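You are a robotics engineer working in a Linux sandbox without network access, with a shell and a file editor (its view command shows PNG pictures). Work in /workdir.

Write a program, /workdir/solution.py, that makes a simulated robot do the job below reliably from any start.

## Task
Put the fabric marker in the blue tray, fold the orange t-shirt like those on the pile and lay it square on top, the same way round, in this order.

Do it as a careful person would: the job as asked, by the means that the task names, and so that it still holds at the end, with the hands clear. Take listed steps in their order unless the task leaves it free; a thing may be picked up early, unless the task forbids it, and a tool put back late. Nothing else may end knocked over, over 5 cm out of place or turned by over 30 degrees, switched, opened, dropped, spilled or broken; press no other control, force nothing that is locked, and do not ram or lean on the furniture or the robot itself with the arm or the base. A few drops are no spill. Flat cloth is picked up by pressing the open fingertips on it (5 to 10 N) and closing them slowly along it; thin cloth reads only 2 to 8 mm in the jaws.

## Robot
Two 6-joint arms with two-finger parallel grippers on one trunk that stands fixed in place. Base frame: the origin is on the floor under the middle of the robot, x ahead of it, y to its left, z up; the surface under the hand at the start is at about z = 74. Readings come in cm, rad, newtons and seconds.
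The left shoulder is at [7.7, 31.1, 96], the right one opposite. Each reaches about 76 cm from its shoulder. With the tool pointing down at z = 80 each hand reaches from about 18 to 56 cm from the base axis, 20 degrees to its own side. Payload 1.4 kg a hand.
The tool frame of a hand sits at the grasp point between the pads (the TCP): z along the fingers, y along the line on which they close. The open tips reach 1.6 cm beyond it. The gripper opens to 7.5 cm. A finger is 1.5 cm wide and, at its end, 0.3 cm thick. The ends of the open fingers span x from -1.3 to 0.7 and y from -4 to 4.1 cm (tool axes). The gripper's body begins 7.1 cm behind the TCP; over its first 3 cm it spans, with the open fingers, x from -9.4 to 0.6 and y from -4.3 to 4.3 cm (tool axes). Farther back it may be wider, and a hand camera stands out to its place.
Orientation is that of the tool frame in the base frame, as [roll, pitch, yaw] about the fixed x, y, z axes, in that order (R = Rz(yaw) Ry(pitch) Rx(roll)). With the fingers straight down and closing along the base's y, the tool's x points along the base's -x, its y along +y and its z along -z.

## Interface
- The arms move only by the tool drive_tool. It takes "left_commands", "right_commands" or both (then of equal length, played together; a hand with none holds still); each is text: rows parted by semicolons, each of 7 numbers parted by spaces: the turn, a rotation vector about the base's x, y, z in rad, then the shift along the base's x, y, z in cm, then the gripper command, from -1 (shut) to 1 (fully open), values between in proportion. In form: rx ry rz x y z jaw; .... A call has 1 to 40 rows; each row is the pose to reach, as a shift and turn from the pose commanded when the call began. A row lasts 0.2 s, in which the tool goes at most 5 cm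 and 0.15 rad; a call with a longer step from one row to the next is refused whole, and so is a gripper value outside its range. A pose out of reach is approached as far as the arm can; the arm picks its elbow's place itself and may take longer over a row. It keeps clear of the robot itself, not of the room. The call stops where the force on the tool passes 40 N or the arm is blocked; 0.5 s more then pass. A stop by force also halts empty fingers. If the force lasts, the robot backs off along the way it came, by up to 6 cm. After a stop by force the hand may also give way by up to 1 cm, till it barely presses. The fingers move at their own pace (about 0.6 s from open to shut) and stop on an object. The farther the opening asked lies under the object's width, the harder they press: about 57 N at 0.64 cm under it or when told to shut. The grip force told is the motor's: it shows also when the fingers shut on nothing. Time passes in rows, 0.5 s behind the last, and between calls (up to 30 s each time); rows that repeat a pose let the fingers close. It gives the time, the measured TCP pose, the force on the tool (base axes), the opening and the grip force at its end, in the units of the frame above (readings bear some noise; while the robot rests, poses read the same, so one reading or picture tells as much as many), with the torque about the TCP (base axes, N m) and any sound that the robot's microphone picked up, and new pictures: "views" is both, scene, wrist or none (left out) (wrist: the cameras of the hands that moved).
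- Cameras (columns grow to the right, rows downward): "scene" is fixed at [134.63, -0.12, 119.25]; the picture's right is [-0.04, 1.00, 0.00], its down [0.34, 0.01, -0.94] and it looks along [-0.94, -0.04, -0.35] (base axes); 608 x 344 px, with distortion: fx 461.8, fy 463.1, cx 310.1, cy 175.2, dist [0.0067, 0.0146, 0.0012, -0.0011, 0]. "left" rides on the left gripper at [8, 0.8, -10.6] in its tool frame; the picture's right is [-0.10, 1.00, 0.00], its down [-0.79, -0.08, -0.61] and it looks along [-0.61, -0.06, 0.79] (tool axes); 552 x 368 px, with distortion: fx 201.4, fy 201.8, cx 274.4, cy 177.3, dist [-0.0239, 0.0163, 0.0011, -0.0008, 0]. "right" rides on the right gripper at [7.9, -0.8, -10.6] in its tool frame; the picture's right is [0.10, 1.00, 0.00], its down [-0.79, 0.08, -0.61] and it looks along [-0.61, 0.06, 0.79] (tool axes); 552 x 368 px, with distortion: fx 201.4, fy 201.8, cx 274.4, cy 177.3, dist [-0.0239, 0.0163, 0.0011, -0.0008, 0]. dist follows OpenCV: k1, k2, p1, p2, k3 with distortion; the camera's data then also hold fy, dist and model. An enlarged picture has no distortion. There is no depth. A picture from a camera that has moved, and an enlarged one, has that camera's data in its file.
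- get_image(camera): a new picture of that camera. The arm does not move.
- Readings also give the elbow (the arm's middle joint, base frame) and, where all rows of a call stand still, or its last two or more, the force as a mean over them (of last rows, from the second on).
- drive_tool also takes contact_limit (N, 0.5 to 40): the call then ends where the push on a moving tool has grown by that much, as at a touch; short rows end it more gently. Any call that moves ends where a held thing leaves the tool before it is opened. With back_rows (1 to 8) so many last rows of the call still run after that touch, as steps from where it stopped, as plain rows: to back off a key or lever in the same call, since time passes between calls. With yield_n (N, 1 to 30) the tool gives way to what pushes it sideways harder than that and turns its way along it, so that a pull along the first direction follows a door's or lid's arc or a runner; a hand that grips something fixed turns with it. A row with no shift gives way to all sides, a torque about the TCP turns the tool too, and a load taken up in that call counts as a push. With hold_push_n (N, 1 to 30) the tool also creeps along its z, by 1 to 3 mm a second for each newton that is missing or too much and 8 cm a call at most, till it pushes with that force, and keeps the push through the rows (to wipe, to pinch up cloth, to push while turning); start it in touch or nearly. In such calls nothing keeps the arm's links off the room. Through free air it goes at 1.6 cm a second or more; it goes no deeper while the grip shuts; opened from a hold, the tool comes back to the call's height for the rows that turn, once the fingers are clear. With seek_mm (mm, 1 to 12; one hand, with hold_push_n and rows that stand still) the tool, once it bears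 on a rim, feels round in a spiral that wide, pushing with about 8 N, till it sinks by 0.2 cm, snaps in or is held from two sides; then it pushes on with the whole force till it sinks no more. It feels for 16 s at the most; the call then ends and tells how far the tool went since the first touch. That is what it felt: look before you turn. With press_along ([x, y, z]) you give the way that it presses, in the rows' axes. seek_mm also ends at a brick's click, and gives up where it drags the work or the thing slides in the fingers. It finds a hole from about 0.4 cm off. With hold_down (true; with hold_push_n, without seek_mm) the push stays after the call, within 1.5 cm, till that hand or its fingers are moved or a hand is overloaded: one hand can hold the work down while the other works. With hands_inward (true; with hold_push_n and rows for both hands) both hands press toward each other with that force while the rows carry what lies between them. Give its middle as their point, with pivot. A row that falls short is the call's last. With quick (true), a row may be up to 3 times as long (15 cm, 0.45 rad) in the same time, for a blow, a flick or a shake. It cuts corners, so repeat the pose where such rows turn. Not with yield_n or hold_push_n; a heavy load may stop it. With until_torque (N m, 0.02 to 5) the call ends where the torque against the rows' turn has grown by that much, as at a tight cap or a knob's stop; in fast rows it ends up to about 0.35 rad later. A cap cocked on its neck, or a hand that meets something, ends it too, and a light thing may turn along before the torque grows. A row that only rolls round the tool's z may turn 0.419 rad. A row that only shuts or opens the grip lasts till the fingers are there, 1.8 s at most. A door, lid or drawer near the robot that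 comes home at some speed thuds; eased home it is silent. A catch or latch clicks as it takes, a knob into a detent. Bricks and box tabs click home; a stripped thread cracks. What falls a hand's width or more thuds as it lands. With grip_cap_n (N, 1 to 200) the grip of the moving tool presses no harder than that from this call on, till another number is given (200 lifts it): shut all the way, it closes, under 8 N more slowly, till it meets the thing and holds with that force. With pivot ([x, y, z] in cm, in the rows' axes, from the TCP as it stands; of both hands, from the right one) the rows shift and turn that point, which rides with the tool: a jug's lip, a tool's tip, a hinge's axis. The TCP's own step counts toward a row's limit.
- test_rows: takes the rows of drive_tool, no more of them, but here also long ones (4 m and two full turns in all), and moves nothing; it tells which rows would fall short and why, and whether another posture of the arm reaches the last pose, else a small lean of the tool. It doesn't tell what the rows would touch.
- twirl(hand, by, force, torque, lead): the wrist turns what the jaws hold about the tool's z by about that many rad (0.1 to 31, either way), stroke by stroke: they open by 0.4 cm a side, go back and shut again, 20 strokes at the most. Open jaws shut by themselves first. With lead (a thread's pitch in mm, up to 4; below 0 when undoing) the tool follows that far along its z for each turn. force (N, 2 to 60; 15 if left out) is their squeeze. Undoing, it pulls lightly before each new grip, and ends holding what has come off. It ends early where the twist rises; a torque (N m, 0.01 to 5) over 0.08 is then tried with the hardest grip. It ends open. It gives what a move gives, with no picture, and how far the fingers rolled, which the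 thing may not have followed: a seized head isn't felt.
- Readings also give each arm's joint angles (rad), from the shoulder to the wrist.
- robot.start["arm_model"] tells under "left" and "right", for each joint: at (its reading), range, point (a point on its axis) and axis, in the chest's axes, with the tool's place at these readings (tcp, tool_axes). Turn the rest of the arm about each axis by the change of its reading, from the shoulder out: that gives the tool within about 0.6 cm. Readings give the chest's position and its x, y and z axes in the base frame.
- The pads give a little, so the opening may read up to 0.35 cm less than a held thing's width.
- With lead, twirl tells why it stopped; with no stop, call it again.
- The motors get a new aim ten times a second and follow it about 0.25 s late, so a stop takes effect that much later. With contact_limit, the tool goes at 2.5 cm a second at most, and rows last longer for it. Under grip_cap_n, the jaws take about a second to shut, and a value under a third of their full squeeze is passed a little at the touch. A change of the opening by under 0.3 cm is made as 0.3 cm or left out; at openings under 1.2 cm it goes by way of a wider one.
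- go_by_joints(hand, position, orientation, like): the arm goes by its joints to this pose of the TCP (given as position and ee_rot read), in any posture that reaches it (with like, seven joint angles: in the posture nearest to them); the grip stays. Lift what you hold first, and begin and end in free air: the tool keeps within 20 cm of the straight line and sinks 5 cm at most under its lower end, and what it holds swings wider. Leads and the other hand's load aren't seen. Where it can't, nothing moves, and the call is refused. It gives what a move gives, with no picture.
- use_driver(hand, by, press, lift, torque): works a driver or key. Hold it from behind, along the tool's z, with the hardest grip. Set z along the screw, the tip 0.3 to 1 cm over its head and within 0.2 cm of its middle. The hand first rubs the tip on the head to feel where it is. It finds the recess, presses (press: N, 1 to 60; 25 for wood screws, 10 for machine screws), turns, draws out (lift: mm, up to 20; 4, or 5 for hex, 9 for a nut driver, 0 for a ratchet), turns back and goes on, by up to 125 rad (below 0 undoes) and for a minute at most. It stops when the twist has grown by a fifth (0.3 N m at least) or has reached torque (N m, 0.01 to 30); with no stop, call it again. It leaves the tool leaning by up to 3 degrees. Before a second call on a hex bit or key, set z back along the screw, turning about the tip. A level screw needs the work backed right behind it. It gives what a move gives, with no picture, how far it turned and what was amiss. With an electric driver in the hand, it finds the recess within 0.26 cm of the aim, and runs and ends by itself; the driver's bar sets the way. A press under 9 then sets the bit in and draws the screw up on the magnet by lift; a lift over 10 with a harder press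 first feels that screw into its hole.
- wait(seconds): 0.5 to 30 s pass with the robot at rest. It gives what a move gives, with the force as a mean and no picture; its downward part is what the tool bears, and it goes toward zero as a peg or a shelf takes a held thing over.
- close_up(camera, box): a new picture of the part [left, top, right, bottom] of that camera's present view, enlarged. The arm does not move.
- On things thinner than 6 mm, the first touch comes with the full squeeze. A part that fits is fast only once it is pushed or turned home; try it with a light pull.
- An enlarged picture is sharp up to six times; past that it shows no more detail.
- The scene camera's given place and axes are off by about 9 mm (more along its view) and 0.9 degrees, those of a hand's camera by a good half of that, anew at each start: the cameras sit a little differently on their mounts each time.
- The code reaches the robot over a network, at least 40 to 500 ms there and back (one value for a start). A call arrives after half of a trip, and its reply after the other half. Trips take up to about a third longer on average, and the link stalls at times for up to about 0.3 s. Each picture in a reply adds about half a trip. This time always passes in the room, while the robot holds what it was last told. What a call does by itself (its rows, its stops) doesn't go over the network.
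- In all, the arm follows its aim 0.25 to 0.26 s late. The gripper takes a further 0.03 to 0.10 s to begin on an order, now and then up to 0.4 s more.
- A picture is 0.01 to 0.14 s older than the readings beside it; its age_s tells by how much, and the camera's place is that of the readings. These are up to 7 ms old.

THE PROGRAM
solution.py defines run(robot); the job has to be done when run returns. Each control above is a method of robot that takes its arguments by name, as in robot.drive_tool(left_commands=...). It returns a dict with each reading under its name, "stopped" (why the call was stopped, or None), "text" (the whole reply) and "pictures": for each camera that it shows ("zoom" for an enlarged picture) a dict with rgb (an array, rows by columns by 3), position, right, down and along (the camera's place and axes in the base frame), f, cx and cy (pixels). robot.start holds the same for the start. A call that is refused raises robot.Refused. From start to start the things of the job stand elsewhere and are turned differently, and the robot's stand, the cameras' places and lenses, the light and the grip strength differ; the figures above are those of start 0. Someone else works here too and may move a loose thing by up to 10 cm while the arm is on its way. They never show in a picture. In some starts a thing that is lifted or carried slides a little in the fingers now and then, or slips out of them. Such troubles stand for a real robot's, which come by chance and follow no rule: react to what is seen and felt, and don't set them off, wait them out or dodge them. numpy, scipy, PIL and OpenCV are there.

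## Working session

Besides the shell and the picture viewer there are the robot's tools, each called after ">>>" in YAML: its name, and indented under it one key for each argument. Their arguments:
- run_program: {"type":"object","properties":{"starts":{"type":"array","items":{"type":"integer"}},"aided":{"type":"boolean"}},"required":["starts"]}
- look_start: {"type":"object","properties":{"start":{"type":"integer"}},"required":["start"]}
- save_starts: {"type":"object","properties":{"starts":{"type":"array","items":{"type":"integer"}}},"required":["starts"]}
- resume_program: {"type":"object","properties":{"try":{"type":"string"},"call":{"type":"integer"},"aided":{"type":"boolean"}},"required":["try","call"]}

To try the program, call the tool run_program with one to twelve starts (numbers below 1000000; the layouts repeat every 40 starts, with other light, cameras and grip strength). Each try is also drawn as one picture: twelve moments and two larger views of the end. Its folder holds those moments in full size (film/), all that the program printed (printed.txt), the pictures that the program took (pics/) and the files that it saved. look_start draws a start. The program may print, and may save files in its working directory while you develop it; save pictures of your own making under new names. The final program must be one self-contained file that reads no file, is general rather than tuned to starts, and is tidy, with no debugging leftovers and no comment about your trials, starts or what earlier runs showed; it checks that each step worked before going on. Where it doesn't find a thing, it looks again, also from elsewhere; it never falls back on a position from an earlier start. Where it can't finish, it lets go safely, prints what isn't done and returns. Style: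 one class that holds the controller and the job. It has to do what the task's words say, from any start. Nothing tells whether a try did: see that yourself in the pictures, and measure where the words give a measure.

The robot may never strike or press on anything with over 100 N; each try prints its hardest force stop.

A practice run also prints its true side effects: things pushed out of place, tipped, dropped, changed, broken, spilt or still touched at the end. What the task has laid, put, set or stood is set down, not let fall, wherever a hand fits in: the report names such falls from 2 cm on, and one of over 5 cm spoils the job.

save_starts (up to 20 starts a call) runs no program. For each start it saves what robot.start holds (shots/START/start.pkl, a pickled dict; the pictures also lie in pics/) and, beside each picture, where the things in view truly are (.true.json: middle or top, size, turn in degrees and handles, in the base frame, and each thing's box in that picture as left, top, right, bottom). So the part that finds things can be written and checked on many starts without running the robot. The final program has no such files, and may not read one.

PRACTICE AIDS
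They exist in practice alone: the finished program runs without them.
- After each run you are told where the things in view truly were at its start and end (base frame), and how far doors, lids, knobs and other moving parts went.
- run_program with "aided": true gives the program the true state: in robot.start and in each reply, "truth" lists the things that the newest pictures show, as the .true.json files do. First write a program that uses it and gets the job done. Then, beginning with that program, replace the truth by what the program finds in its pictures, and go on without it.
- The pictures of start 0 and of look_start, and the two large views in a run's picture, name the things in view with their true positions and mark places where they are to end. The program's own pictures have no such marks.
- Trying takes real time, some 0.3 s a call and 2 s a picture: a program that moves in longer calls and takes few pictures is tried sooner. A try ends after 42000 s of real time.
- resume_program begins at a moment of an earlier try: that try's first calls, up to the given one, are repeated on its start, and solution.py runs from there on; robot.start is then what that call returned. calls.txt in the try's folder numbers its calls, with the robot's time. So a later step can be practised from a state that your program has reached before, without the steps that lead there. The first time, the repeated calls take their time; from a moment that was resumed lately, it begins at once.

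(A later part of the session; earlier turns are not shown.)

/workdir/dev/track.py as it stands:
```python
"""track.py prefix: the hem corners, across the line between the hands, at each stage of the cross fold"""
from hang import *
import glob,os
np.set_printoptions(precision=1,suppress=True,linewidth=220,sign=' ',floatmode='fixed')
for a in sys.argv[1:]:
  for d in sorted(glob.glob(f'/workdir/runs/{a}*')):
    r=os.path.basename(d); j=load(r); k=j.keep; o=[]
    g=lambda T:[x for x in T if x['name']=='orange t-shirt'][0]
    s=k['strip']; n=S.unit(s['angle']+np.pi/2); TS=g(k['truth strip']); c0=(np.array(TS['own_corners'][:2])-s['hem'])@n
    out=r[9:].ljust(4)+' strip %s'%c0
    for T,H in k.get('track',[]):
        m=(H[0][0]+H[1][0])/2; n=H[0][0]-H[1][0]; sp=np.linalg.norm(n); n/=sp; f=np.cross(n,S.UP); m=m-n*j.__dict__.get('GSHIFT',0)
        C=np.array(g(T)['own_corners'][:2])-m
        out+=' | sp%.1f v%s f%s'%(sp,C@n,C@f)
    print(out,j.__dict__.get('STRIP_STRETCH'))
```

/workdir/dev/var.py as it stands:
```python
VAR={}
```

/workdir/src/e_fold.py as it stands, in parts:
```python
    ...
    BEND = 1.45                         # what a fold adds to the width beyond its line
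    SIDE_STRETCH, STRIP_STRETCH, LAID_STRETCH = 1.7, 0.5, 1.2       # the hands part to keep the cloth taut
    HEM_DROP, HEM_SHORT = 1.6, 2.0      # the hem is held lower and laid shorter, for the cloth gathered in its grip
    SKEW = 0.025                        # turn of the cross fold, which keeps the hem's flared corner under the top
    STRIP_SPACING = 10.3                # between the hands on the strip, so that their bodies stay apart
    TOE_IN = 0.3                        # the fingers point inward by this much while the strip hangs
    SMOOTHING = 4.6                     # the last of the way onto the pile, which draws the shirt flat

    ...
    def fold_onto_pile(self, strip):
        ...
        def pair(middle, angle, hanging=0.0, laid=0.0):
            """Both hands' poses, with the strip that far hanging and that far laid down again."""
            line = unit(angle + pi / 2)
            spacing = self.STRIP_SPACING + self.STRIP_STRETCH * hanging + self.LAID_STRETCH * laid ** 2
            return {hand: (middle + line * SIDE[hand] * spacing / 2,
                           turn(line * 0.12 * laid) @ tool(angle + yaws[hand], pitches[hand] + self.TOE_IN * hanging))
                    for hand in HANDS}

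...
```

```bash
cd /workdir/dev; export OMP_NUM_THREADS=1 OPENBLAS_NUM_THREADS=1; cp final_058.py ../solution.py; python3 rel.py 061 | cut -c1-120; python3 pbtab.py 061; python3 track.py 061; grep STOP ../runs/061*/out.txt | cut -c1-400
```

```text
                  y   ang  hemL  hemR   slR   slL  neck   rel    nR    nL    fR    fL    cv    cu   top
061_start123  -32.2  -2.0   3.0   0.4  -3.4  -0.6  -0.0   1.7  -9.3   7.9  -6.0   8.4   0.4  -0.7   3.8 {STRIP_STRETCH=-
061_start135  -31.3   5.0   3.6   0.9  -2.4   0.8  -0.8   3.0  -8.8   8.5  -8.1   8.0   0.2  -1.1   3.7 {STRIP_STRETCH=-
061_start137  -37.2   2.0   0.6  -6.3  -1.5   0.3   0.1  -3.0  -8.1   8.0 -10.1   7.9  -0.2  -0.6   3.9 {STRIP_STRETCH=-
061_start145  -37.8  -1.0  -0.7  -1.1  -1.7  -0.6  -1.0   0.1  -8.7   8.5  -8.7   7.7  -0.1  -1.3   4.0 {STRIP_STRETCH=-
061_start200  -32.4   1.0   0.5   0.5  -3.1  -0.2  -1.2   1.7  -9.4   7.9  -9.4   8.2  -0.4  -0.6   3.7 {STRIP_STRETCH=-
061_start203  -32.2  -2.0  -0.5  -4.2  -3.1   1.2   1.4  -3.7  -8.8   8.5  -4.5   9.8   0.6  -1.2   4.1 {STRIP_STRETCH=-
061_start205  -32.0  -5.0  -0.2  -1.7  -2.1   1.0   0.0  -1.0  -8.3   8.7  -8.2   8.9   0.3  -0.7   3.4 {STRIP_STRETCH=-
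061_start207  -36.8  -2.0  -0.6   1.3  -5.6  -2.0  -0.4   0.7  -8.7   6.8  -6.0   8.3  -0.4  -1.0   3.9 {STRIP_STRETCH=-
061_start209  -32.7   3.0   1.0   0.4  -5.8  -0.8  -0.7   1.4  -8.8   8.2  -7.6   8.7  -0.1  -0.7   4.0 {STRIP_STRETCH=-
061_start211  -32.7  -5.0   1.4  -2.7  -2.5  -0.2  -0.8   0.2  -8.0   8.2  -9.1   8.3  -0.2  -0.7   3.6 {STRIP_STRETCH=-
061_start217  -37.2   2.0   2.8  -0.6  -7.0  -1.3  -0.7   1.8  -8.3   7.7  -8.5  10.0   0.1  -0.8   3.7 {STRIP_STRETCH=-
061_start243  -32.2  -2.0  -1.9  -0.3  -4.8   0.2   0.7  -1.7  -9.7   8.5  -5.0   9.2   0.1  -0.7   4.2 {STRIP_STRETCH=-
median        -32.5  -1.5   0.6  -0.5  -3.1  -0.2  -0.5   0.4  -8.7   8.2  -8.2   8.3   0.0  -0.7   3.8
sd              2.4   3.0   1.6   2.2   1.7   0.9   0.7   2.0   0.5   0.5   1.7   0.7   0.3   0.2   0.2
             wh    wm    wc    sL    sR    u0    u1  farR  farL  farW  hemL  hemR   top | STRIP GSHIF TOTAL TOE_I HEM_D HEM_S LAID_
061 123    19.1  17.7  16.5   4.7   2.0 -10.8  12.0   8.8  10.8  19.5   6.7   2.6   4.0 |  -0.5   0.0   1.9  0.45   1.1   1.5   2.4
061 135    16.8  17.5  17.0   3.0   1.2 -11.6  12.1   8.4  10.1  18.6   6.1   0.8   3.9 |  -1.1   0.6   1.2  0.45   1.6   2.0   2.3
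061 137    17.2  16.3  15.0   0.9   2.3 -11.2  11.7  10.2   8.9  19.1   2.2   8.0   4.1 |  -1.1   0.0   1.2   0.3   1.1   1.5   2.3
061 145    17.0  17.0  16.3   2.0   2.3 -11.3  11.5   9.2   8.8  18.0   1.0   3.7   4.2 |  -1.1   0.6   1.9  0.45   1.1   1.5   3.0
061 200    18.2  17.9  16.7   3.1   2.2 -10.9  11.7   9.4   8.6  18.0   3.8   1.6   3.9 |  -1.1   0.0   1.2  0.45   1.1   1.5   2.3
061 203    19.3  17.5  15.8   2.8   3.5 -11.3  11.5   9.7   9.5  19.3   1.8   8.3   4.3 |  -1.1   0.6   1.9   0.3   1.6   2.0   3.0
061 205    17.1  17.2  16.3   3.6   0.4 -11.0  11.9   8.9   9.6  18.5   2.4   3.1   3.6 |  -1.1   0.0   1.9   0.3   1.6   2.0   3.0
061 207    18.9  17.2  15.9   2.0   4.5 -11.6  11.6   9.5   8.7  18.2   2.3   2.3   4.1 |  -0.5   0.6   1.2   0.3   1.1   1.5   1.7
061 209    17.9  17.7  16.8   3.0   2.2 -11.3  11.7   9.1   9.0  18.1   3.7   2.2   4.2 |  -0.5   0.0   1.2   0.3   1.6   2.0   1.7
061 211    16.6  17.3  17.3   1.8   0.7 -11.0  12.2   9.7   9.2  18.9   3.5   3.2   3.8 |  -0.5   0.0   1.9  0.45   1.6   2.0   2.4
061 217    18.4  17.2  15.7   2.6   3.3 -11.2  11.7   9.5  10.6  20.1   5.5   3.8   3.9 |  -0.5   0.6   1.9   0.3   1.1   1.5   2.4
061 243    19.6  18.1  16.0   4.0   4.1 -10.8  11.5   8.5   9.2  17.8   1.2   5.3   4.4 |  -0.5   0.6   1.2  0.45   1.6   2.0   1.7
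mean       18.0  17.4  16.3   2.8   2.4 -11.2  11.8   9.2   9.4  18.7   3.4   3.7   4.0
sd          1.0   0.4   0.6   1.0   1.2   0.3   0.2   0.5   0.7   0.7   1.8   2.2   0.2
STRIP_STR  +0.8  +0.3  +0.2  +0.5  +0.8  +0.1  +0.1  -0.1  +0.3  +0.2  +0.9  -1.0  +0.1
GSHIFT     +0.6  +0.1  -0.3  -0.1  +1.5  -0.2  -0.2  -0.2  +0.2  -0.0  -0.7  +0.6  +0.2
TOTAL      -0.2  -0.1  +0.1  +0.2  -0.7  +0.1  +0.1  +0.1  +0.6  +0.8  +0.3  +0.7  -0.1
TOE_IN     -0.2  +0.4  +0.7  +0.6  -0.6  +0.2  +0.1  -0.5  +0.1  -0.4  +0.7  -1.8  +0.0
HEM_DROP   -0.2  +0.3  +0.5  +0.5  -0.7  +0.0  +0.1  -0.4  +0.1  -0.3  -0.4  +0.1  +0.0
HEM_SHORT  -0.2  +0.3  +0.5  +0.5  -0.7  +0.0  +0.1  -0.4  +0.1  -0.3  -0.4  +0.1  +0.0
LAID_STRE  -0.2  -0.1  +0.1  +0.2  -0.7  +0.1  +0.1  +0.1  +0.6  +0.8  +0.3  +0.7  -0.1
123  strip [ 4.7 -2.0] | sp9.8 v[ 6.2 -0.3] f[-3.1 -1.7] | sp9.4 v[ 4.1 -0.4] f[-3.8 -1.0] | sp10.6 v[ 6.0 -1.5] f[ 11.7  14.3] | sp11.0 v[ 6.9 -2.3] f[ 13.6  16.2] -0.5
135  strip [ 3.0 -1.2] | sp9.2 v[ 3.1  1.0] f[-3.4 -0.3] | sp9.3 v[ 3.0  0.9] f[-2.8  0.7] | sp11.0 v[ 5.2 -0.1] f[ 14.4  14.5] | sp11.2 v[ 7.0  0.1] f[ 16.6  15.6] -1.1
137  strip [ 0.9 -2.3] | sp9.5 v[ 2.0 -2.8] f[-1.2  1.8] | sp9.1 v[ 2.6 -4.4] f[-2.3  1.5] | sp11.0 v[ 3.5 -6.3] f[ 13.3  17.7] | sp11.1 v[ 2.2 -7.8] f[ 16.5  19.1] -1.1
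145  strip [ 2.0 -2.3] | sp9.5 v[ 1.7  0.3] f[-2.0  4.1] | sp9.3 v[ 1.0  1.2] f[-1.0  4.0] | sp11.0 v[ 1.1 -2.1] f[ 12.2  16.6] | sp11.2 v[ 2.1 -2.2] f[ 14.5  17.6] -1.1
200  strip [ 3.1 -2.2] | sp9.4 v[ 1.4  0.5] f[-4.8  1.1] | sp9.6 v[ 0.6 -1.0] f[-4.1  1.3] | sp11.1 v[ 2.4 -1.1] f[ 13.3  16.0] | sp11.3 v[ 4.0 -1.4] f[ 15.8  16.8] -1.1
203  strip [ 2.8 -3.5] | sp9.2 v[ 2.2 -6.6] f[-3.5 -1.2] | sp9.0 v[ 1.2 -6.4] f[-4.0 -1.5] | sp10.7 v[ 2.4 -7.2] f[ 11.6  13.4] | sp11.2 v[ 2.1 -7.8] f[ 14.4  15.6] -1.1
205  strip [ 3.6 -0.4] | sp9.7 v[ 3.4 -1.1] f[-3.8 -0.9] | sp9.5 v[ 2.4 -0.4] f[-4.1  0.7] | sp11.0 v[ 2.1 -3.1] f[ 11.7  14.6] | sp11.5 v[ 2.2 -3.4] f[ 14.9  16.0] -1.1
207  strip [ 2.0 -4.5] | sp10.2 v[ 0.8 -2.6] f[-1.2  0.5] | sp9.5 v[ 3.1  1.2] f[-1.9  0.4] | sp10.8 v[ 3.0 -0.5] f[ 14.6  17.1] | sp11.1 v[ 2.9 -1.7] f[ 18.5  18.3] -0.5
209  strip [ 3.0 -2.2] | sp9.8 v[ 2.4 -0.8] f[-1.9 -1.5] | sp9.6 v[ 3.1 -0.4] f[-1.4 -0.7] | sp10.4 v[ 4.9 -0.9] f[ 13.2  15.4] | sp10.6 v[ 4.3 -1.6] f[ 18.0  16.6] -0.5
211  strip [ 1.8 -0.7] | sp10.0 v[ 2.4 -0.6] f[-3.5 -0.6] | sp9.9 v[ 1.9 -0.2] f[-3.2  0.6] | sp11.4 v[ 3.9 -1.5] f[ 12.9  15.7] | sp11.6 v[ 3.4 -3.4] f[ 16.7  17.4] -0.5
217  strip [ 2.6 -3.3] | sp10.0 v[ 5.9 -1.1] f[-1.2  0.4] | sp10.0 v[ 5.2 -0.4] f[-0.2  0.2] | sp11.3 v[ 5.3 -2.2] f[ 16.5  17.0] | sp11.5 v[ 5.6 -3.8] f[ 18.1  19.4] -0.5
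243  strip [ 4.0 -4.1] | sp9.6 v[ 2.3 -2.1] f[-4.6 -0.8] | sp9.2 v[ 2.0 -2.3] f[-4.7 -0.8] | sp10.3 v[ 1.2 -4.4] f[ 11.0  14.7] | sp10.7 v[ 1.4 -5.1] f[ 13.2  16.6] -0.5
../runs/061_start123/out.txt:lower:1086 t=81.2 real=268 | r [ 62.8 -41.4 76.5] d[0. 0. 0.] a0 w0.00 Fz0 STOP stopped in row 8 (right hand): the held ..stopped in row 8 (right hand): the held thing left the tool; the commanded pose is now the measured one[]
```

View /workdir/pics/a.png

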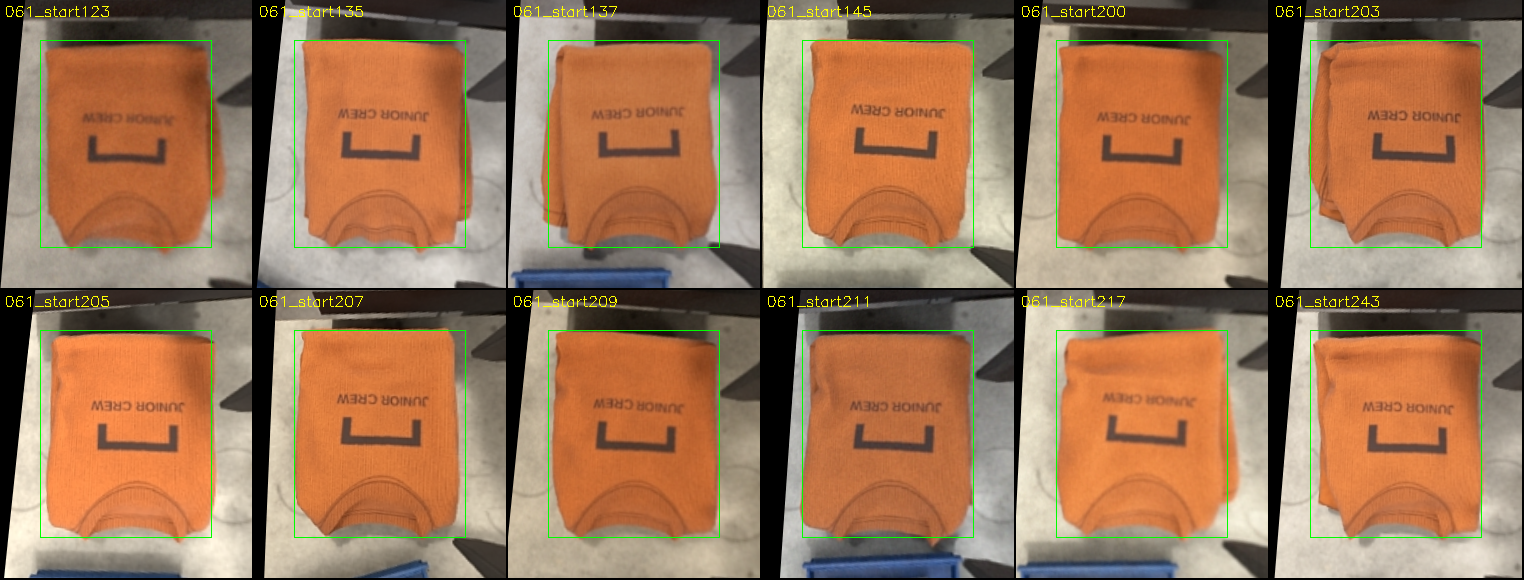

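```bash
cd /workdir; export OMP_NUM_THREADS=1 OPENBLAS_NUM_THREADS=1
python3 - <<'E'
f='/workdir/src/e_fold.py'; s=open(f).read()
def sub(a,b):
    global s
    assert s.count(a)==1,a
    s=s.replace(a,b)
sub('''    SIDE_STRETCH, STRIP_STRETCH, LAID_STRETCH = 1.7, 0.5, 1.2       # the hands part to keep the cloth taut
''','''    SIDE_STRETCH, LAID_STRETCH = 1.7, 1.25      # the hands part to keep the cloth taut
''')
sub('''    TOE_IN = 0.3                        # the fingers point inward by this much while the strip hangs
''','''    TOE_IN, STRIP_SLACK = 0.45, 0.75    # the fingers point and move inward, so that the hanging strip stays shut
''')
sub('self.STRIP_SPACING + self.STRIP_STRETCH * hanging','self.STRIP_SPACING - self.STRIP_SLACK * hanging')
open(f,'w').write(s)
E
grep -n "spacing = " src/e_fold.py; cat dev/dry.py | head -60
```

```text
160:            spacing = self.STRIP_SPACING - self.STRIP_SLACK * hanging + self.LAID_STRETCH * laid ** 2
"""kinematic dry run with the truth in place of the pictures"""
import sys,time; sys.path.insert(0,'/workdir/dev')
from off import *
import lib,hem
from scipy.spatial.transform import Rotation as Rot
SH=pickle.load(open('/workdir/dev/errs.pkl','rb'))[0][2]
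ALL={}
class Fake:
    def __init__(s,k):
        s.start=pickle.load(open(f'/workdir/shots/{k%40}/start.pkl','rb')); s.k=k; s.r=dict(s.start); s.t=0; s.worst={}; s.tag=''; s.hold={}
        s.c={h:(np.array(s.r[h+'_position']),Rot.from_euler('xyz',s.r[h+'_ee_rot'])) for h in S.HANDS}
    def note(s,k,v):
        if v<s.worst.get(k,(99,))[0]: s.worst[k]=(round(float(v),1),s.tag)
        key=(k,s.tag+(' '+s.info[0] if 'beam' in k else '')); ALL[key]=min(ALL.get(key,(99,0)),(round(float(v),1),s.k,getattr(s,'info',(0,))[1:]))
    def test_rows(s,**a):
        h=list(a)[0][:-9]; w=np.array(a[h+'_commands'].split(),float); c=hem.beam(h,s.c[h][0]+w[3:6],(Rot.from_rotvec(w[:3])*s.c[h][1]).as_matrix(),(w[6]+1)*3.75)
        return dict(text='ok' if c>0 else 'would fall short')
    def drive_tool(s,**a):
        r=dict(s.r); r['stopped']=None; tr={}; W={}
        for h in S.HANDS:
            if h+'_commands' not in a: continue
            rows=np.array([[float(x) for x in l.split()] for l in a[h+'_commands'].split(';')]); assert len(rows)<=40
            p0,R0=s.c[h]; pp,Rp=p0,R0; tr[h]=[]
            for i,w in enumerate(rows):
                p=p0+w[3:6]; R=Rot.from_rotvec(w[:3])*R0
                assert np.linalg.norm(p-pp)<=5.001 and (R*Rp.inv()).magnitude()<=.1501
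                s.note('reach',10*lib.margin(h,p,R.as_matrix())); pp,Rp=p,R; tr[h].append((p,R.as_matrix()))
            W[h]=(rows[:,6]+1)*3.75; s.c[h]=(p,R); r[h+'_position']=list(p); r[h+'_ee_rot']=list(R.as_euler('xyz')); r[h+'_grip_width']=max(1.7 if 'marker' in s.tag else .6,(w[6]+1)*3.75)
        n=len(rows)
        for i in range(0,n):
            P={h:tr[h][i] if h in tr else (s.c[h][0],s.c[h][1].as_matrix()) for h in S.HANDS}
            sp={h:lib.spheres(h,*P[h]) for h in P}
            s.note('arms',hem.arms(P['left'],P['right']))
            for h in tr:
                s.info=(h[0],int(hem.pfit2.dist(hem.X,P[h][0][None],P[h][1][None],W[h][i:i+1],np.array([S.SIDE[h]]),True).argmin()),np.round(P[h][0]+P[h][1][:,2]*1.6,1).tolist(),np.round(P[h][1][:,2],2).tolist()); s.note('beam',hem.beam(h,*P[h],W[h][i])); e=s.j.error_terms(h,S.ShirtFolder.inverse(h,*P[h]))@s.j.arm_error[h]; p_,R_=P[h][0]+e[:3],S.turn(e[3:])@P[h][1]
                y=sp[h][13:].copy(); y[18:,:3]=(y[18:,:3]-P[h][0])@P[h][1]@R_.T+p_; s.note('cam',(y[-2:,2]-y[-2:,3]).min()-74); s.note('realbeam',hem.beam(h,p_,R_,W[h][i]))
                if 'onto' not in s.tag and 'let_go' not in s.tag:
                    l=abs((y[:,:3]-s.pile['middle'])@S.turn(S.UP*s.pile['angle'])); s.note('pile',(np.linalg.norm(np.maximum(np.c_[l[:,0]-11.5,l[:,1]-9.5,y[:,2]-80.2],0),axis=1)-y[:,3]).min())
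        s.t+=n*.2+.7; r['t']=s.t; s.r=r; return r
def rect(c,a,l,w,z):
    g=S.ShirtFolder.grid((-l/2,l/2,-w/2,w/2),0,4.).reshape(-1,3); return g@S.turn(S.UP*a).T+[c[0],c[1],z]
class Dry(S.ShirtFolder):
    def stow_marker(s,v):
        if not os.environ.get('NOM'): return super().stow_marker(v)
        s.m=(s.tray['middle'],s.tray['angle']); return s.tray
    def move(s,step,push,**p):
        f=sys._getframe(1); n=[]
        while f: n.append(f.f_code.co_name); f=f.f_back
        s.robot.tag='/'.join([x for x in n if x not in('must_move','work','<module>','carry','stow_marker')][:2]); return super().move(step,push,**p)
    def survey(s): (s.rest(*S.HANDS) if os.environ.get('NOM') else s.tour(s.look)); s.shirt=SH; return [1]
    def look(s,h): return 1
    def scene_view(s,*a): return 1
    def still_there(s,*a): return True
    def find_shirt(s,v): return SH
    def find_pile(s,v,b=None): return s.robot.pile
    def find_tray(s,v): return s.tray
    def find_marker(s,v,box=None,floor=74.): return dict(middle=np.r_[s.m[0][:2],floor],angle=s.m[1])
    def set_marker_down(s,h,held): super().set_marker_down(h,held); s.m=held; s.holds.append(np.round(held[1:],1).tolist())
    def find_strip(s,v):
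        a=s.FOLD_ANGLE; p=rect(s.FOLD_PLACE+S.unit(a),a,43,19,74.4); hem=s.FOLD_PLACE-S.unit(a)*20.5
```

```bash
cd /workdir; export OMP_NUM_THREADS=1 OPENBLAS_NUM_THREADS=1
sed -i 's/    SIDE_STRETCH, LAID_STRETCH = 1.7, 1.25      # the hands part to keep the cloth taut/    SIDE_STRETCH = LAID_STRETCH = 1.7   # the hands part to keep the cloth taut/; s/TOE_IN, STRIP_SLACK = 0.45, 0.75    #/TOE_IN, STRIP_SLACK = 0.45, 0.7     #/' src/e_fold.py; sed -n 1,16p src/e_fold.py; cat src/*.py > solution.py; awk 'length>120' solution.py; sed -n 60,100p dev/dry.py; head -12 dev/off.py; cd dev; time NOM=1 python3 dry.py 2>&1 | tail -40 | cut -c1-200
```

```text
    # ---------------------------------------------------------------- the shirt

    FOLD_PLACE, FOLD_ANGLE = np.array([42.8, 4.0, TABLE]), 0.7      # where both hands can fold the sides
    PRESS = 8.5                         # N on the cloth while the fingers close
    BEND = 1.45                         # what a fold adds to the width beyond its line
    SIDE_STRETCH = LAID_STRETCH = 1.7   # the hands part to keep the cloth taut
    HEM_DROP, HEM_SHORT = 1.6, 2.0      # the hem is held lower and laid shorter, for the cloth gathered in its grip
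    SKEW = 0.025                        # turn of the cross fold, which keeps the hem's flared corner under the top
    STRIP_SPACING = 10.3                # between the hands on the strip, so that their bodies stay apart
    TOE_IN, STRIP_SLACK = 0.45, 0.7     # the fingers point and move inward, so that the hanging strip stays shut
    SMOOTHING = 4.6                     # the last of the way onto the pile, which draws the shirt flat

    def pinch(self, grips, widths, thickness):
        """Press the open fingertips on the cloth at each hand's (point, axes) and close them along it.
        A hand that gets less than its thickness has missed a layer and tries again."""
        def press(rows):
        a=s.FOLD_ANGLE; p=rect(s.FOLD_PLACE+S.unit(a),a,43,19,74.4); hem=s.FOLD_PLACE-S.unit(a)*20.5
        return dict(points=p,hem=hem,angle=a,u=(p-hem)@S.unit(a),v=(p-hem)@S.unit(a+np.pi/2),length=44,width=19,likeness=1,off_middle=0)
    def pile_fault(s,*a): return None
    def judge_pile(s,*a): return []
if __name__=='__main__':
    exec(open('/workdir/dev/var.py').read()); ks=list(map(int,sys.argv[1:]))
    for k,err,sh,pile in hem.E:
        if ks and k not in ks: continue
        T=truth(k); r=Fake(k); M=T['fabric marker'][0]; Y=T['blue tray'][0]; r.pile=pile; SH.update(sh)
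        j=r.j=Dry(r); j.arm_error=err; [j.take_over(h,7.5) for h in S.HANDS]; c=Y.get('top',Y.get('centre')); j.holds=[]
        if hasattr(j,'P'): j.P=dict(j.P,**VAR.get(k,{}))
        j.tray=dict(middle=np.r_[c[:2],74.4],angle=np.radians(Y['yaw']),length=18.6,width=9.2,points=rect(c,np.radians(Y['yaw']),18,9,77)); j.m=(np.array(M['centre']),np.radians(M['yaw']))
        try: j.work([1,2])
        except S.Failed as x: print(k,'FAILED '+str(x)+' '+r.tag)
        if ks: print(k,'t=%.0f'%r.t,j.holds,' '.join('%s %.1f(%s)'%(a,b[0],b[1][:14]) for a,b in r.worst.items()))
    for (a,tag),v in sorted(ALL.items()):
        if v[0]<dict(reach=.3,arms=2.5,beam=2,realbeam=2,cam=1.5,pile=3)[a]: print(a,tag,v)
"""offline helpers: rebuild a survey from a run's raw.pkl"""
import sys,pickle,cv2,numpy as np,json,glob,types,os
np.set_printoptions(precision=2,suppress=True,linewidth=200)
def module():
    m=types.ModuleType('S'); src=''.join(open(f).read() for f in sorted(glob.glob('/workdir/src/*.py'))); exec(compile(src,'S','exec'),m.__dict__); return m
S=module()
class R: pass
def truth(k):
    o={}
    for f in glob.glob(f'/workdir/shots/{k%40}/pics/*.true.json'):
        d=json.load(open(f)); d=d if isinstance(d,list) else d.get('things',d)
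        for t in d: o.setdefault(t['name'],[]).append(t)
beam fold_onto_pile/fold_shirt l (1.7, 4, (13, [19.6, -31.3, 82.8], [-0.06, -0.67, -0.74]))
beam fold_onto_pile/fold_shirt r (1.5, 13, (12, [19.6, -38.1, 81.6], [-0.0, 0.35, -0.94]))
beam fold_sides/fold_shirt r (1.0, 7, (0, [25.4, -2.8, 74.0], [-0.0, -0.23, -0.97]))
beam let_go/fold_onto_pile l (1.6, 4, (13, [20.5, -31.2, 82.6], [-0.07, -0.66, -0.75]))
beam let_go/fold_onto_pile r (1.9, 13, (12, [20.9, -38.2, 82.0], [0.0, 0.35, -0.94]))
beam let_go/fold_sides r (1.4, 7, (0, [24.7, -2.6, 74.4], [-0.02, -0.24, -0.97]))
beam pinch/grip_fold_line r (1.7, 8, (0, [21.0, 6.4, 71.8], [-0.38, 0.12, -0.92]))
beam press/pinch r (1.1, 13, (0, [20.5, 6.4, 71.2], [-0.37, 0.15, -0.92]))
cam press/pinch (1.1, 3, (0, [56.4, 12.5, 68.4], [0.32, 0.08, -0.94]))
realbeam fold_onto_pile/fold_shirt l (1.3, 4, (13, [19.6, -31.3, 82.8], [-0.06, -0.67, -0.74]))
realbeam fold_onto_pile/fold_shirt r (1.4, 23, (12, [20.4, -39.9, 81.7], [0.01, 0.37, -0.93]))
realbeam let_go/fold_onto_pile l (1.2, 4, (13, [20.5, -31.2, 82.6], [-0.07, -0.66, -0.75]))
realbeam let_go/fold_onto_pile r (1.7, 23, (12, [21.5, -40.1, 82.0], [0.01, 0.37, -0.93]))
realbeam press/pinch r (1.4, 22, (0, [21.0, 5.3, 71.5], [-0.39, 0.13, -0.91]))
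real	2m24.054s
user	2m23.624s
sys	0m0.287s
```

```bash
cd /workdir; cp solution.py dev/final_062.py; python3 -c "import ast;ast.parse(open('solution.py').read())"
```

```text
(no output)
```

>>> run_program:
  starts: [277,278,279,280,281,282,283,284,285,286,287,288]

```text
start 277: the program ran to its end; ended at 221 s after 89 calls; force stops 0; side effects: none; picture: runs/062_start277/film.png
truly, at the start (base frame, cm): fabric marker middle [40.1, 41.7, 74.8], turned 13.0 degrees; blue tray top [64.2, -38.3, 74.4], turned -104.0 degrees; orange t-shirt middle [42.8, 1.0, 74.2], its own corners (two of the hem, then the upper outer ends) [[18.5, 16.0, 74.2], [20.9, -17.2, 74.2], [56.0, -23.3, 74.3], [52.5, 27.0, 74.3]], the middle of its top edge [63.1, 2.5, 74.2], 100% lying open; folded orange t-shirt middle [30.9, -36.0, 79.2], turned -80.0 degrees; folded orange t-shirt middle [30.9, -35.5, 77.1], turned -79.0 degrees; folded orange t-shirt middle [31.6, -35.9, 75.0], turned -82.0 degrees
truly, at the end (base frame, cm): fabric marker middle [63.7, -38.6, 75.2], turned 73.0 degrees; blue tray top [63.9, -38.3, 74.4], turned -104.0 degrees; orange t-shirt middle [30.0, -37.0, 81.8], its own corners (two of the hem, then the upper outer ends) [[38.1, -33.4, 80.4], [40.2, -37.9, 80.9], [34.4, -36.1, 81.2], [34.2, -43.8, 81.6]], the middle of its top edge [41.0, -36.1, 80.4], 25% lying open; folded orange t-shirt middle [30.9, -36.0, 79.2], turned -80.0 degrees; folded orange t-shirt middle [30.9, -35.5, 77.1], turned -79.0 degrees; folded orange t-shirt middle [31.6, -35.9, 75.0], turned -82.0 degrees
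Done: the marker is in the tray and the t-shirt lies folded on the pile.

start 278: the program ran to its end; ended at 233 s after 86 calls; force stops 0; side effects: none; picture: runs/062_start278/film.png
truly, at the start (base frame, cm): fabric marker middle [46.4, 39.8, 74.8], turned -13.0 degrees; blue tray top [59.6, -39.2, 74.4], turned -96.0 degrees; orange t-shirt middle [42.8, 1.0, 74.2], its own corners (two of the hem, then the upper outer ends) [[18.5, 16.0, 74.2], [20.9, -17.2, 74.2], [56.0, -23.3, 74.3], [52.5, 27.0, 74.3]], the middle of its top edge [63.1, 2.5, 74.2], 100% lying open; folded orange t-shirt middle [32.3, -35.6, 79.2], turned -89.0 degrees; folded orange t-shirt middle [32.4, -35.5, 77.1], turned -88.0 degrees; folded orange t-shirt middle [32.8, -36.2, 75.0], turned -91.0 degrees; blue tray middle [59.6, -39.2, 75.5], turned -96.0 degrees
truly, at the end (base frame, cm): fabric marker middle [58.7, -39.4, 75.2], turned -96.0 degrees; blue tray top [59.1, -39.2, 74.4], turned -96.0 degrees; orange t-shirt middle [32.3, -35.9, 81.8], its own corners (two of the hem, then the upper outer ends) [[38.5, -32.8, 82.4], [41.7, -41.4, 81.0], [38.7, -36.0, 80.9], [36.2, -42.7, 82.8]], the middle of its top edge [43.1, -34.7, 80.4], 26% lying open; folded orange t-shirt middle [32.3, -35.6, 79.2], turned -89.0 degrees; folded orange t-shirt middle [32.4, -35.5, 77.1], turned -88.0 degrees; folded orange t-shirt middle [32.8, -36.2, 75.0], turned -91.0 degrees; blue tray middle [59.1, -39.2, 75.5], turned -96.0 degrees
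Done: the marker is in the tray and the t-shirt lies folded on the pile.

start 279: the program ran to its end; ended at 217 s after 85 calls; force stops 0; side effects: none; picture: runs/062_start279/film.png
truly, at the start (base frame, cm): fabric marker middle [50.0, 40.2, 74.8], turned -5.0 degrees; blue tray top [60.0, -40.9, 74.4], turned -75.0 degrees; orange t-shirt middle [42.8, 1.0, 74.2], its own corners (two of the hem, then the upper outer ends) [[18.5, 16.0, 74.2], [20.9, -17.2, 74.2], [56.0, -23.3, 74.3], [52.5, 27.0, 74.3]], the middle of its top edge [63.1, 2.5, 74.2], 100% lying open; folded orange t-shirt middle [31.5, -34.6, 79.2], turned -94.0 degrees; folded orange t-shirt middle [31.4, -34.8, 77.1], turned -93.0 degrees; folded orange t-shirt middle [31.9, -35.6, 75.0], turned -95.0 degrees
truly, at the end (base frame, cm): fabric marker middle [59.4, -41.3, 75.2], turned -74.0 degrees; blue tray top [60.0, -40.9, 74.4], turned -75.0 degrees; orange t-shirt middle [30.7, -35.0, 81.8], its own corners (two of the hem, then the upper outer ends) [[39.7, -32.6, 80.6], [39.0, -38.4, 81.3], [37.0, -35.3, 81.2], [34.1, -39.9, 82.8]], the middle of its top edge [42.4, -35.5, 80.4], 26% lying open; folded orange t-shirt middle [31.5, -34.6, 79.2], turned -94.0 degrees; folded orange t-shirt middle [31.4, -34.8, 77.1], turned -93.0 degrees; folded orange t-shirt middle [31.9, -35.6, 75.0], turned -95.0 degrees; blue tray middle [60.0, -40.9, 75.5], turned -75.0 degrees
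Done: the marker is in the tray and the t-shirt lies folded on the pile.

start 280: the program ran to its end; ended at 311 s after 126 calls; force stops 1, the hardest at 40 N; side effects: none; picture: runs/062_start280/film.png
truly, at the start (base frame, cm): fabric marker middle [50.5, 30.7, 74.8], turned 8.0 degrees; blue tray top [63.6, -37.5, 74.4], turned -72.0 degrees; orange t-shirt middle [42.8, 1.0, 74.2], its own corners (two of the hem, then the upper outer ends) [[18.5, 16.0, 74.2], [20.9, -17.2, 74.2], [56.0, -23.3, 74.3], [52.5, 27.0, 74.3]], the middle of its top edge [63.1, 2.5, 74.2], 100% lying open; folded orange t-shirt middle [30.0, -32.4, 79.2], turned -89.0 degrees; folded orange t-shirt middle [30.1, -32.3, 77.1], turned -88.0 degrees; folded orange t-shirt middle [30.6, -33.0, 75.0], turned -90.0 degrees
truly, at the end (base frame, cm): fabric marker middle [63.0, -37.1, 75.2], turned -71.0 degrees; blue tray top [63.3, -37.6, 74.4], turned -72.0 degrees; orange t-shirt middle [29.2, -33.0, 81.7], its own corners (two of the hem, then the upper outer ends) [[38.8, -29.8, 81.2], [37.6, -34.2, 80.8], [34.6, -28.2, 81.6], [32.3, -38.7, 81.9]], the middle of its top edge [40.8, -32.7, 80.4], 26% lying open; folded orange t-shirt middle [30.0, -32.4, 79.2], turned -89.0 degrees; folded orange t-shirt middle [30.1, -32.3, 77.1], turned -88.0 degrees; folded orange t-shirt middle [30.6, -33.0, 75.0], turned -90.0 degrees
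Done: the marker is in the tray and the t-shirt lies folded on the pile.

start 281: the program ran to its end; ended at 209 s after 85 calls; force stops 0; side effects: none; picture: runs/062_start281/film.png
truly, at the start (base frame, cm): fabric marker middle [49.9, 38.8, 74.8], turned -33.0 degrees; blue tray top [62.7, -36.3, 74.4], turned -77.0 degrees; orange t-shirt middle [42.8, 1.0, 74.2], its own corners (two of the hem, then the upper outer ends) [[18.5, 16.0, 74.2], [20.9, -17.2, 74.2], [56.0, -23.3, 74.3], [52.5, 27.0, 74.3]], the middle of its top edge [63.1, 2.5, 74.2], 100% lying open; folded orange t-shirt middle [31.1, -35.8, 79.2], turned -91.0 degrees; folded orange t-shirt middle [31.0, -35.8, 77.1], turned -90.0 degrees; folded orange t-shirt middle [31.5, -36.6, 75.0], turned -93.0 degrees; blue tray middle [62.7, -36.3, 75.5], turned -77.0 degrees
truly, at the end (base frame, cm): fabric marker middle [62.0, -36.5, 75.2], turned -76.0 degrees; blue tray top [62.3, -36.4, 74.4], turned -77.0 degrees; orange t-shirt middle [30.2, -36.2, 81.8], its own corners (two of the hem, then the upper outer ends) [[36.9, -34.5, 82.1], [38.8, -35.9, 81.1], [34.7, -32.5, 82.4], [32.2, -43.3, 80.9]], the middle of its top edge [41.8, -37.6, 80.4], 26% lying open; folded orange t-shirt middle [31.1, -35.8, 79.2], turned -91.0 degrees; folded orange t-shirt middle [31.0, -35.8, 77.1], turned -90.0 degrees; folded orange t-shirt middle [31.5, -36.6, 75.0], turned -93.0 degrees
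Done: the marker is in the tray and the t-shirt lies folded on the pile.

start 282: the program ran to its end; ended at 236 s after 90 calls; force stops 0; side effects: none; picture: runs/062_start282/film.png
truly, at the start (base frame, cm): fabric marker middle [55.5, 35.6, 74.8], turned -27.0 degrees; blue tray top [64.5, -37.2, 74.4], turned -93.0 degrees; orange t-shirt middle [42.8, 1.0, 74.2], its own corners (two of the hem, then the upper outer ends) [[18.5, 16.0, 74.2], [20.9, -17.2, 74.2], [56.0, -23.3, 74.3], [52.5, 27.0, 74.3]], the middle of its top edge [63.1, 2.5, 74.2], 100% lying open; folded orange t-shirt middle [31.5, -37.2, 79.2], turned -84.0 degrees; folded orange t-shirt middle [31.6, -36.7, 77.1], turned -83.0 degrees; folded orange t-shirt middle [32.3, -37.3, 75.0], turned -85.0 degrees
truly, at the end (base frame, cm): fabric marker middle [63.6, -37.3, 75.2], turned -92.0 degrees; blue tray top [64.1, -37.1, 74.4], turned -94.0 degrees; orange t-shirt middle [30.8, -36.9, 81.9], its own corners (two of the hem, then the upper outer ends) [[39.8, -35.0, 80.6], [40.7, -41.3, 80.7], [36.4, -37.3, 82.2], [35.3, -40.9, 82.5]], the middle of its top edge [41.3, -35.6, 80.4], 26% lying open; folded orange t-shirt middle [31.5, -37.2, 79.2], turned -84.0 degrees; folded orange t-shirt middle [31.6, -36.7, 77.1], turned -83.0 degrees; folded orange t-shirt middle [32.3, -37.3, 75.0], turned -85.0 degrees
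Done: the marker is in the tray and the t-shirt lies folded on the pile.

start 283: the program ran to its end; ended at 238 s after 89 calls; force stops 0; side effects: none; picture: runs/062_start283/film.png
truly, at the start (base frame, cm): fabric marker middle [37.6, 32.4, 74.8], turned 11.0 degrees; blue tray top [60.4, -40.7, 74.4], turned -66.0 degrees; orange t-shirt middle [42.8, 1.0, 74.2], its own corners (two of the hem, then the upper outer ends) [[18.5, 16.0, 74.2], [20.9, -17.2, 74.2], [56.0, -23.3, 74.3], [52.5, 27.0, 74.3]], the middle of its top edge [63.1, 2.5, 74.2], 100% lying open; folded orange t-shirt middle [30.8, -32.2, 79.2], turned -92.0 degrees; folded orange t-shirt middle [30.7, -32.3, 77.1], turned -91.0 degrees; folded orange t-shirt middle [31.2, -33.1, 75.0], turned -93.0 degrees
truly, at the end (base frame, cm): fabric marker middle [59.8, -41.1, 75.2], turned -66.0 degrees; blue tray top [60.4, -40.7, 74.4], turned -66.0 degrees; orange t-shirt middle [30.0, -32.6, 81.8], its own corners (two of the hem, then the upper outer ends) [[38.5, -32.1, 81.3], [38.7, -33.9, 81.2], [34.7, -32.6, 81.2], [33.8, -39.5, 82.4]], the middle of its top edge [41.3, -33.8, 80.4], 26% lying open; folded orange t-shirt middle [30.8, -32.2, 79.2], turned -92.0 degrees; folded orange t-shirt middle [30.6, -32.3, 77.1], turned -91.0 degrees; folded orange t-shirt middle [31.2, -33.1, 75.0], turned -93.0 degrees
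Done: the marker is in the tray and the t-shirt lies folded on the pile.

start 284: the program ran to its end; ended at 218 s after 89 calls; force stops 0; side effects: none; picture: runs/062_start284/film.png
truly, at the start (base frame, cm): fabric marker middle [40.2, 27.3, 74.8], turned -10.0 degrees; blue tray top [61.3, -39.5, 74.4], turned -55.0 degrees; orange t-shirt middle [42.8, 1.0, 74.2], its own corners (two of the hem, then the upper outer ends) [[18.5, 16.0, 74.2], [20.9, -17.2, 74.2], [56.0, -23.3, 74.3], [52.5, 27.0, 74.3]], the middle of its top edge [63.1, 2.5, 74.2], 100% lying open; folded orange t-shirt middle [29.1, -36.6, 79.2], turned -90.0 degrees; folded orange t-shirt middle [29.2, -36.5, 77.1], turned -89.0 degrees; folded orange t-shirt middle [29.6, -37.3, 75.0], turned -91.0 degrees
truly, at the end (base frame, cm): fabric marker middle [60.7, -39.9, 75.2], turned -55.0 degrees; blue tray top [61.3, -39.5, 74.4], turned -55.0 degrees; orange t-shirt middle [28.6, -36.9, 81.6], its own corners (two of the hem, then the upper outer ends) [[38.6, -32.0, 80.4], [36.5, -40.4, 81.4], [34.3, -34.1, 81.6], [31.9, -43.9, 82.0]], the middle of its top edge [40.2, -37.0, 80.4], 28% lying open; folded orange t-shirt middle [29.1, -36.6, 79.2], turned -90.0 degrees; folded orange t-shirt middle [29.2, -36.5, 77.1], turned -89.0 degrees; folded orange t-shirt middle [29.6, -37.3, 75.0], turned -91.0 degrees
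Done: the marker is in the tray and the t-shirt lies folded on the pile.

start 285: the program ran to its end; ended at 228 s after 90 calls; force stops 0; side effects: none; picture: runs/062_start285/film.png
truly, at the start (base frame, cm): fabric marker middle [56.3, 31.7, 74.8], turned 10.0 degrees; blue tray top [54.4, -35.8, 74.4], turned -96.0 degrees; orange t-shirt middle [42.8, 1.0, 74.2], its own corners (two of the hem, then the upper outer ends) [[18.5, 16.0, 74.2], [20.9, -17.2, 74.2], [56.0, -23.3, 74.3], [52.5, 27.0, 74.3]], the middle of its top edge [63.1, 2.5, 74.2], 100% lying open; folded orange t-shirt middle [31.1, -32.0, 79.2], turned -95.0 degrees; folded orange t-shirt middle [31.0, -32.2, 77.1], turned -94.0 degrees; folded orange t-shirt middle [31.5, -33.0, 75.0], turned -96.0 degrees
truly, at the end (base frame, cm): fabric marker middle [53.7, -36.1, 75.2], turned -95.0 degrees; blue tray top [54.4, -35.8, 74.4], turned -96.0 degrees; orange t-shirt middle [29.0, -31.1, 82.0], its own corners (two of the hem, then the upper outer ends) [[36.5, -28.2, 81.3], [38.6, -35.8, 81.1], [34.3, -35.1, 82.1], [33.2, -35.5, 83.3]], the middle of its top edge [40.2, -30.6, 80.4], 25% lying open; folded orange t-shirt middle [31.1, -32.0, 79.2], turned -95.0 degrees; folded orange t-shirt middle [31.0, -32.2, 77.1], turned -94.0 degrees; folded orange t-shirt middle [31.5, -33.0, 75.0], turned -96.0 degrees; blue tray middle [54.4, -35.8, 75.5], turned -96.0 degrees
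Done: the marker is in the tray and the t-shirt lies folded on the pile.

start 286: the program ran to its end; ended at 235 s after 95 calls; force stops 0; side effects: none; picture: runs/062_start286/film.png
truly, at the start (base frame, cm): fabric marker middle [55.0, 37.9, 74.8], turned -49.0 degrees; blue tray top [57.6, -39.4, 74.4], turned -72.0 degrees; orange t-shirt middle [42.8, 1.0, 74.2], its own corners (two of the hem, then the upper outer ends) [[18.5, 16.0, 74.2], [20.9, -17.2, 74.2], [56.0, -23.3, 74.3], [52.5, 27.0, 74.3]], the middle of its top edge [63.1, 2.5, 74.2], 100% lying open; folded orange t-shirt middle [31.5, -35.1, 79.2], turned -85.0 degrees; folded orange t-shirt middle [31.6, -34.7, 77.1], turned -84.0 degrees; folded orange t-shirt middle [32.3, -35.4, 75.0], turned -87.0 degrees; blue tray middle [57.6, -39.4, 75.5], turned -72.0 degrees
truly, at the end (base frame, cm): fabric marker middle [56.6, -39.9, 75.2], turned 111.0 degrees; blue tray top [57.6, -39.4, 74.4], turned -72.0 degrees; orange t-shirt middle [30.6, -35.0, 81.6], its own corners (two of the hem, then the upper outer ends) [[40.6, -31.2, 81.0], [39.6, -37.0, 81.5], [34.3, -29.0, 81.7], [36.3, -40.8, 82.5]], the middle of its top edge [41.8, -34.3, 80.5], 27% lying open; folded orange t-shirt middle [31.5, -35.1, 79.2], turned -85.0 degrees; folded orange t-shirt middle [31.6, -34.7, 77.1], turned -84.0 degrees; folded orange t-shirt middle [32.3, -35.4, 75.0], turned -87.0 degrees; blue tray middle [57.6, -39.4, 75.5], turned -72.0 degrees
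Done: the marker is in the tray and the t-shirt lies folded on the pile.

start 287: the program ran to its end; ended at 239 s after 89 calls; force stops 0; side effects: none; picture: runs/062_start287/film.png
truly, at the start (base frame, cm): fabric marker middle [61.0, 31.8, 74.8], turned -33.0 degrees; blue tray top [53.6, -39.7, 74.4], turned -76.0 degrees; orange t-shirt middle [42.8, 1.0, 74.2], its own corners (two of the hem, then the upper outer ends) [[18.5, 16.0, 74.2], [20.9, -17.2, 74.2], [56.0, -23.3, 74.3], [52.5, 27.0, 74.3]], the middle of its top edge [63.1, 2.5, 74.2], 100% lying open; folded orange t-shirt middle [30.1, -36.8, 79.2], turned -92.0 degrees; folded orange t-shirt middle [30.0, -36.9, 77.1], turned -91.0 degrees; folded orange t-shirt middle [30.5, -37.7, 75.0], turned -94.0 degrees; blue tray middle [53.6, -39.7, 75.5], turned -76.0 degrees
truly, at the end (base frame, cm): fabric marker middle [52.4, -39.9, 75.2], turned -76.0 degrees; blue tray top [53.5, -39.7, 74.4], turned -76.0 degrees; orange t-shirt middle [29.4, -36.6, 81.8], its own corners (two of the hem, then the upper outer ends) [[37.0, -33.4, 80.8], [39.3, -40.4, 81.3], [34.1, -36.0, 81.4], [32.8, -42.7, 81.9]], the middle of its top edge [40.6, -38.9, 80.6], 25% lying open; folded orange t-shirt middle [30.1, -36.8, 79.2], turned -92.0 degrees; folded orange t-shirt middle [30.0, -36.9, 77.1], turned -91.0 degrees; folded orange t-shirt middle [30.5, -37.7, 75.0], turned -94.0 degrees; blue tray middle [53.5, -39.7, 75.5], turned -76.0 degrees
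Done: the marker is in the tray and the t-shirt lies folded on the pile.

start 288: the program ran to its end; ended at 223 s after 85 calls; force stops 0; side effects: none; picture: runs/062_start288/film.png
truly, at the start (base frame, cm): fabric marker middle [53.9, 35.7, 74.8], turned -42.0 degrees; blue tray top [55.3, -37.1, 74.4], turned -104.0 degrees; orange t-shirt middle [42.8, 1.0, 74.2], its own corners (two of the hem, then the upper outer ends) [[18.5, 16.0, 74.2], [20.9, -17.2, 74.2], [56.0, -23.3, 74.3], [52.5, 27.0, 74.3]], the middle of its top edge [63.1, 2.5, 74.2], 100% lying open; folded orange t-shirt middle [30.1, -33.3, 79.2], turned -87.0 degrees; folded orange t-shirt middle [30.2, -33.0, 77.1], turned -86.0 degrees; folded orange t-shirt middle [30.9, -33.8, 75.0], turned -89.0 degrees; blue tray middle [55.3, -37.1, 75.5], turned -104.0 degrees
truly, at the end (base frame, cm): fabric marker middle [54.5, -37.8, 75.2], turned 76.0 degrees; blue tray top [55.3, -37.1, 74.4], turned -104.0 degrees; orange t-shirt middle [29.8, -33.7, 81.7], its own corners (two of the hem, then the upper outer ends) [[39.3, -29.8, 80.9], [39.1, -37.5, 81.1], [35.1, -28.6, 82.1], [34.5, -40.1, 82.4]], the middle of its top edge [41.1, -33.5, 80.4], 27% lying open; folded orange t-shirt middle [30.1, -33.3, 79.2], turned -87.0 degrees; folded orange t-shirt middle [30.2, -33.0, 77.1], turned -86.0 degrees; folded orange t-shirt middle [30.9, -33.8, 75.0], turned -89.0 degrees; blue tray middle [55.3, -37.1, 75.5], turned -104.0 degrees
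Done: the marker is in the tray and the t-shirt lies folded on the pile.
```

>>> save_starts:
  starts: [277,278,279,280,281,282,283,284,285,286,287,288]

```text
shots/277: start.pkl, pics/000_scene.true.json, pics/000_right.true.json, pics/000_left.true.json
shots/278: start.pkl, pics/000_scene.true.json, pics/000_right.true.json, pics/000_left.true.json
shots/279: start.pkl, pics/000_scene.true.json, pics/000_right.true.json, pics/000_left.true.json
shots/280: start.pkl, pics/000_scene.true.json, pics/000_right.true.json, pics/000_left.true.json
shots/281: start.pkl, pics/000_scene.true.json, pics/000_right.true.json, pics/000_left.true.json
shots/282: start.pkl, pics/000_scene.true.json, pics/000_right.true.json, pics/000_left.true.json
shots/283: start.pkl, pics/000_scene.true.json, pics/000_right.true.json, pics/000_left.true.json
shots/284: start.pkl, pics/000_scene.true.json, pics/000_right.true.json, pics/000_left.true.json
shots/285: start.pkl, pics/000_scene.true.json, pics/000_right.true.json, pics/000_left.true.json
shots/286: start.pkl, pics/000_scene.true.json, pics/000_right.true.json, pics/000_left.true.json
shots/287: start.pkl, pics/000_scene.true.json, pics/000_right.true.json, pics/000_left.true.json
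shots/288: start.pkl, pics/000_scene.true.json, pics/000_right.true.json, pics/000_left.true.json
```

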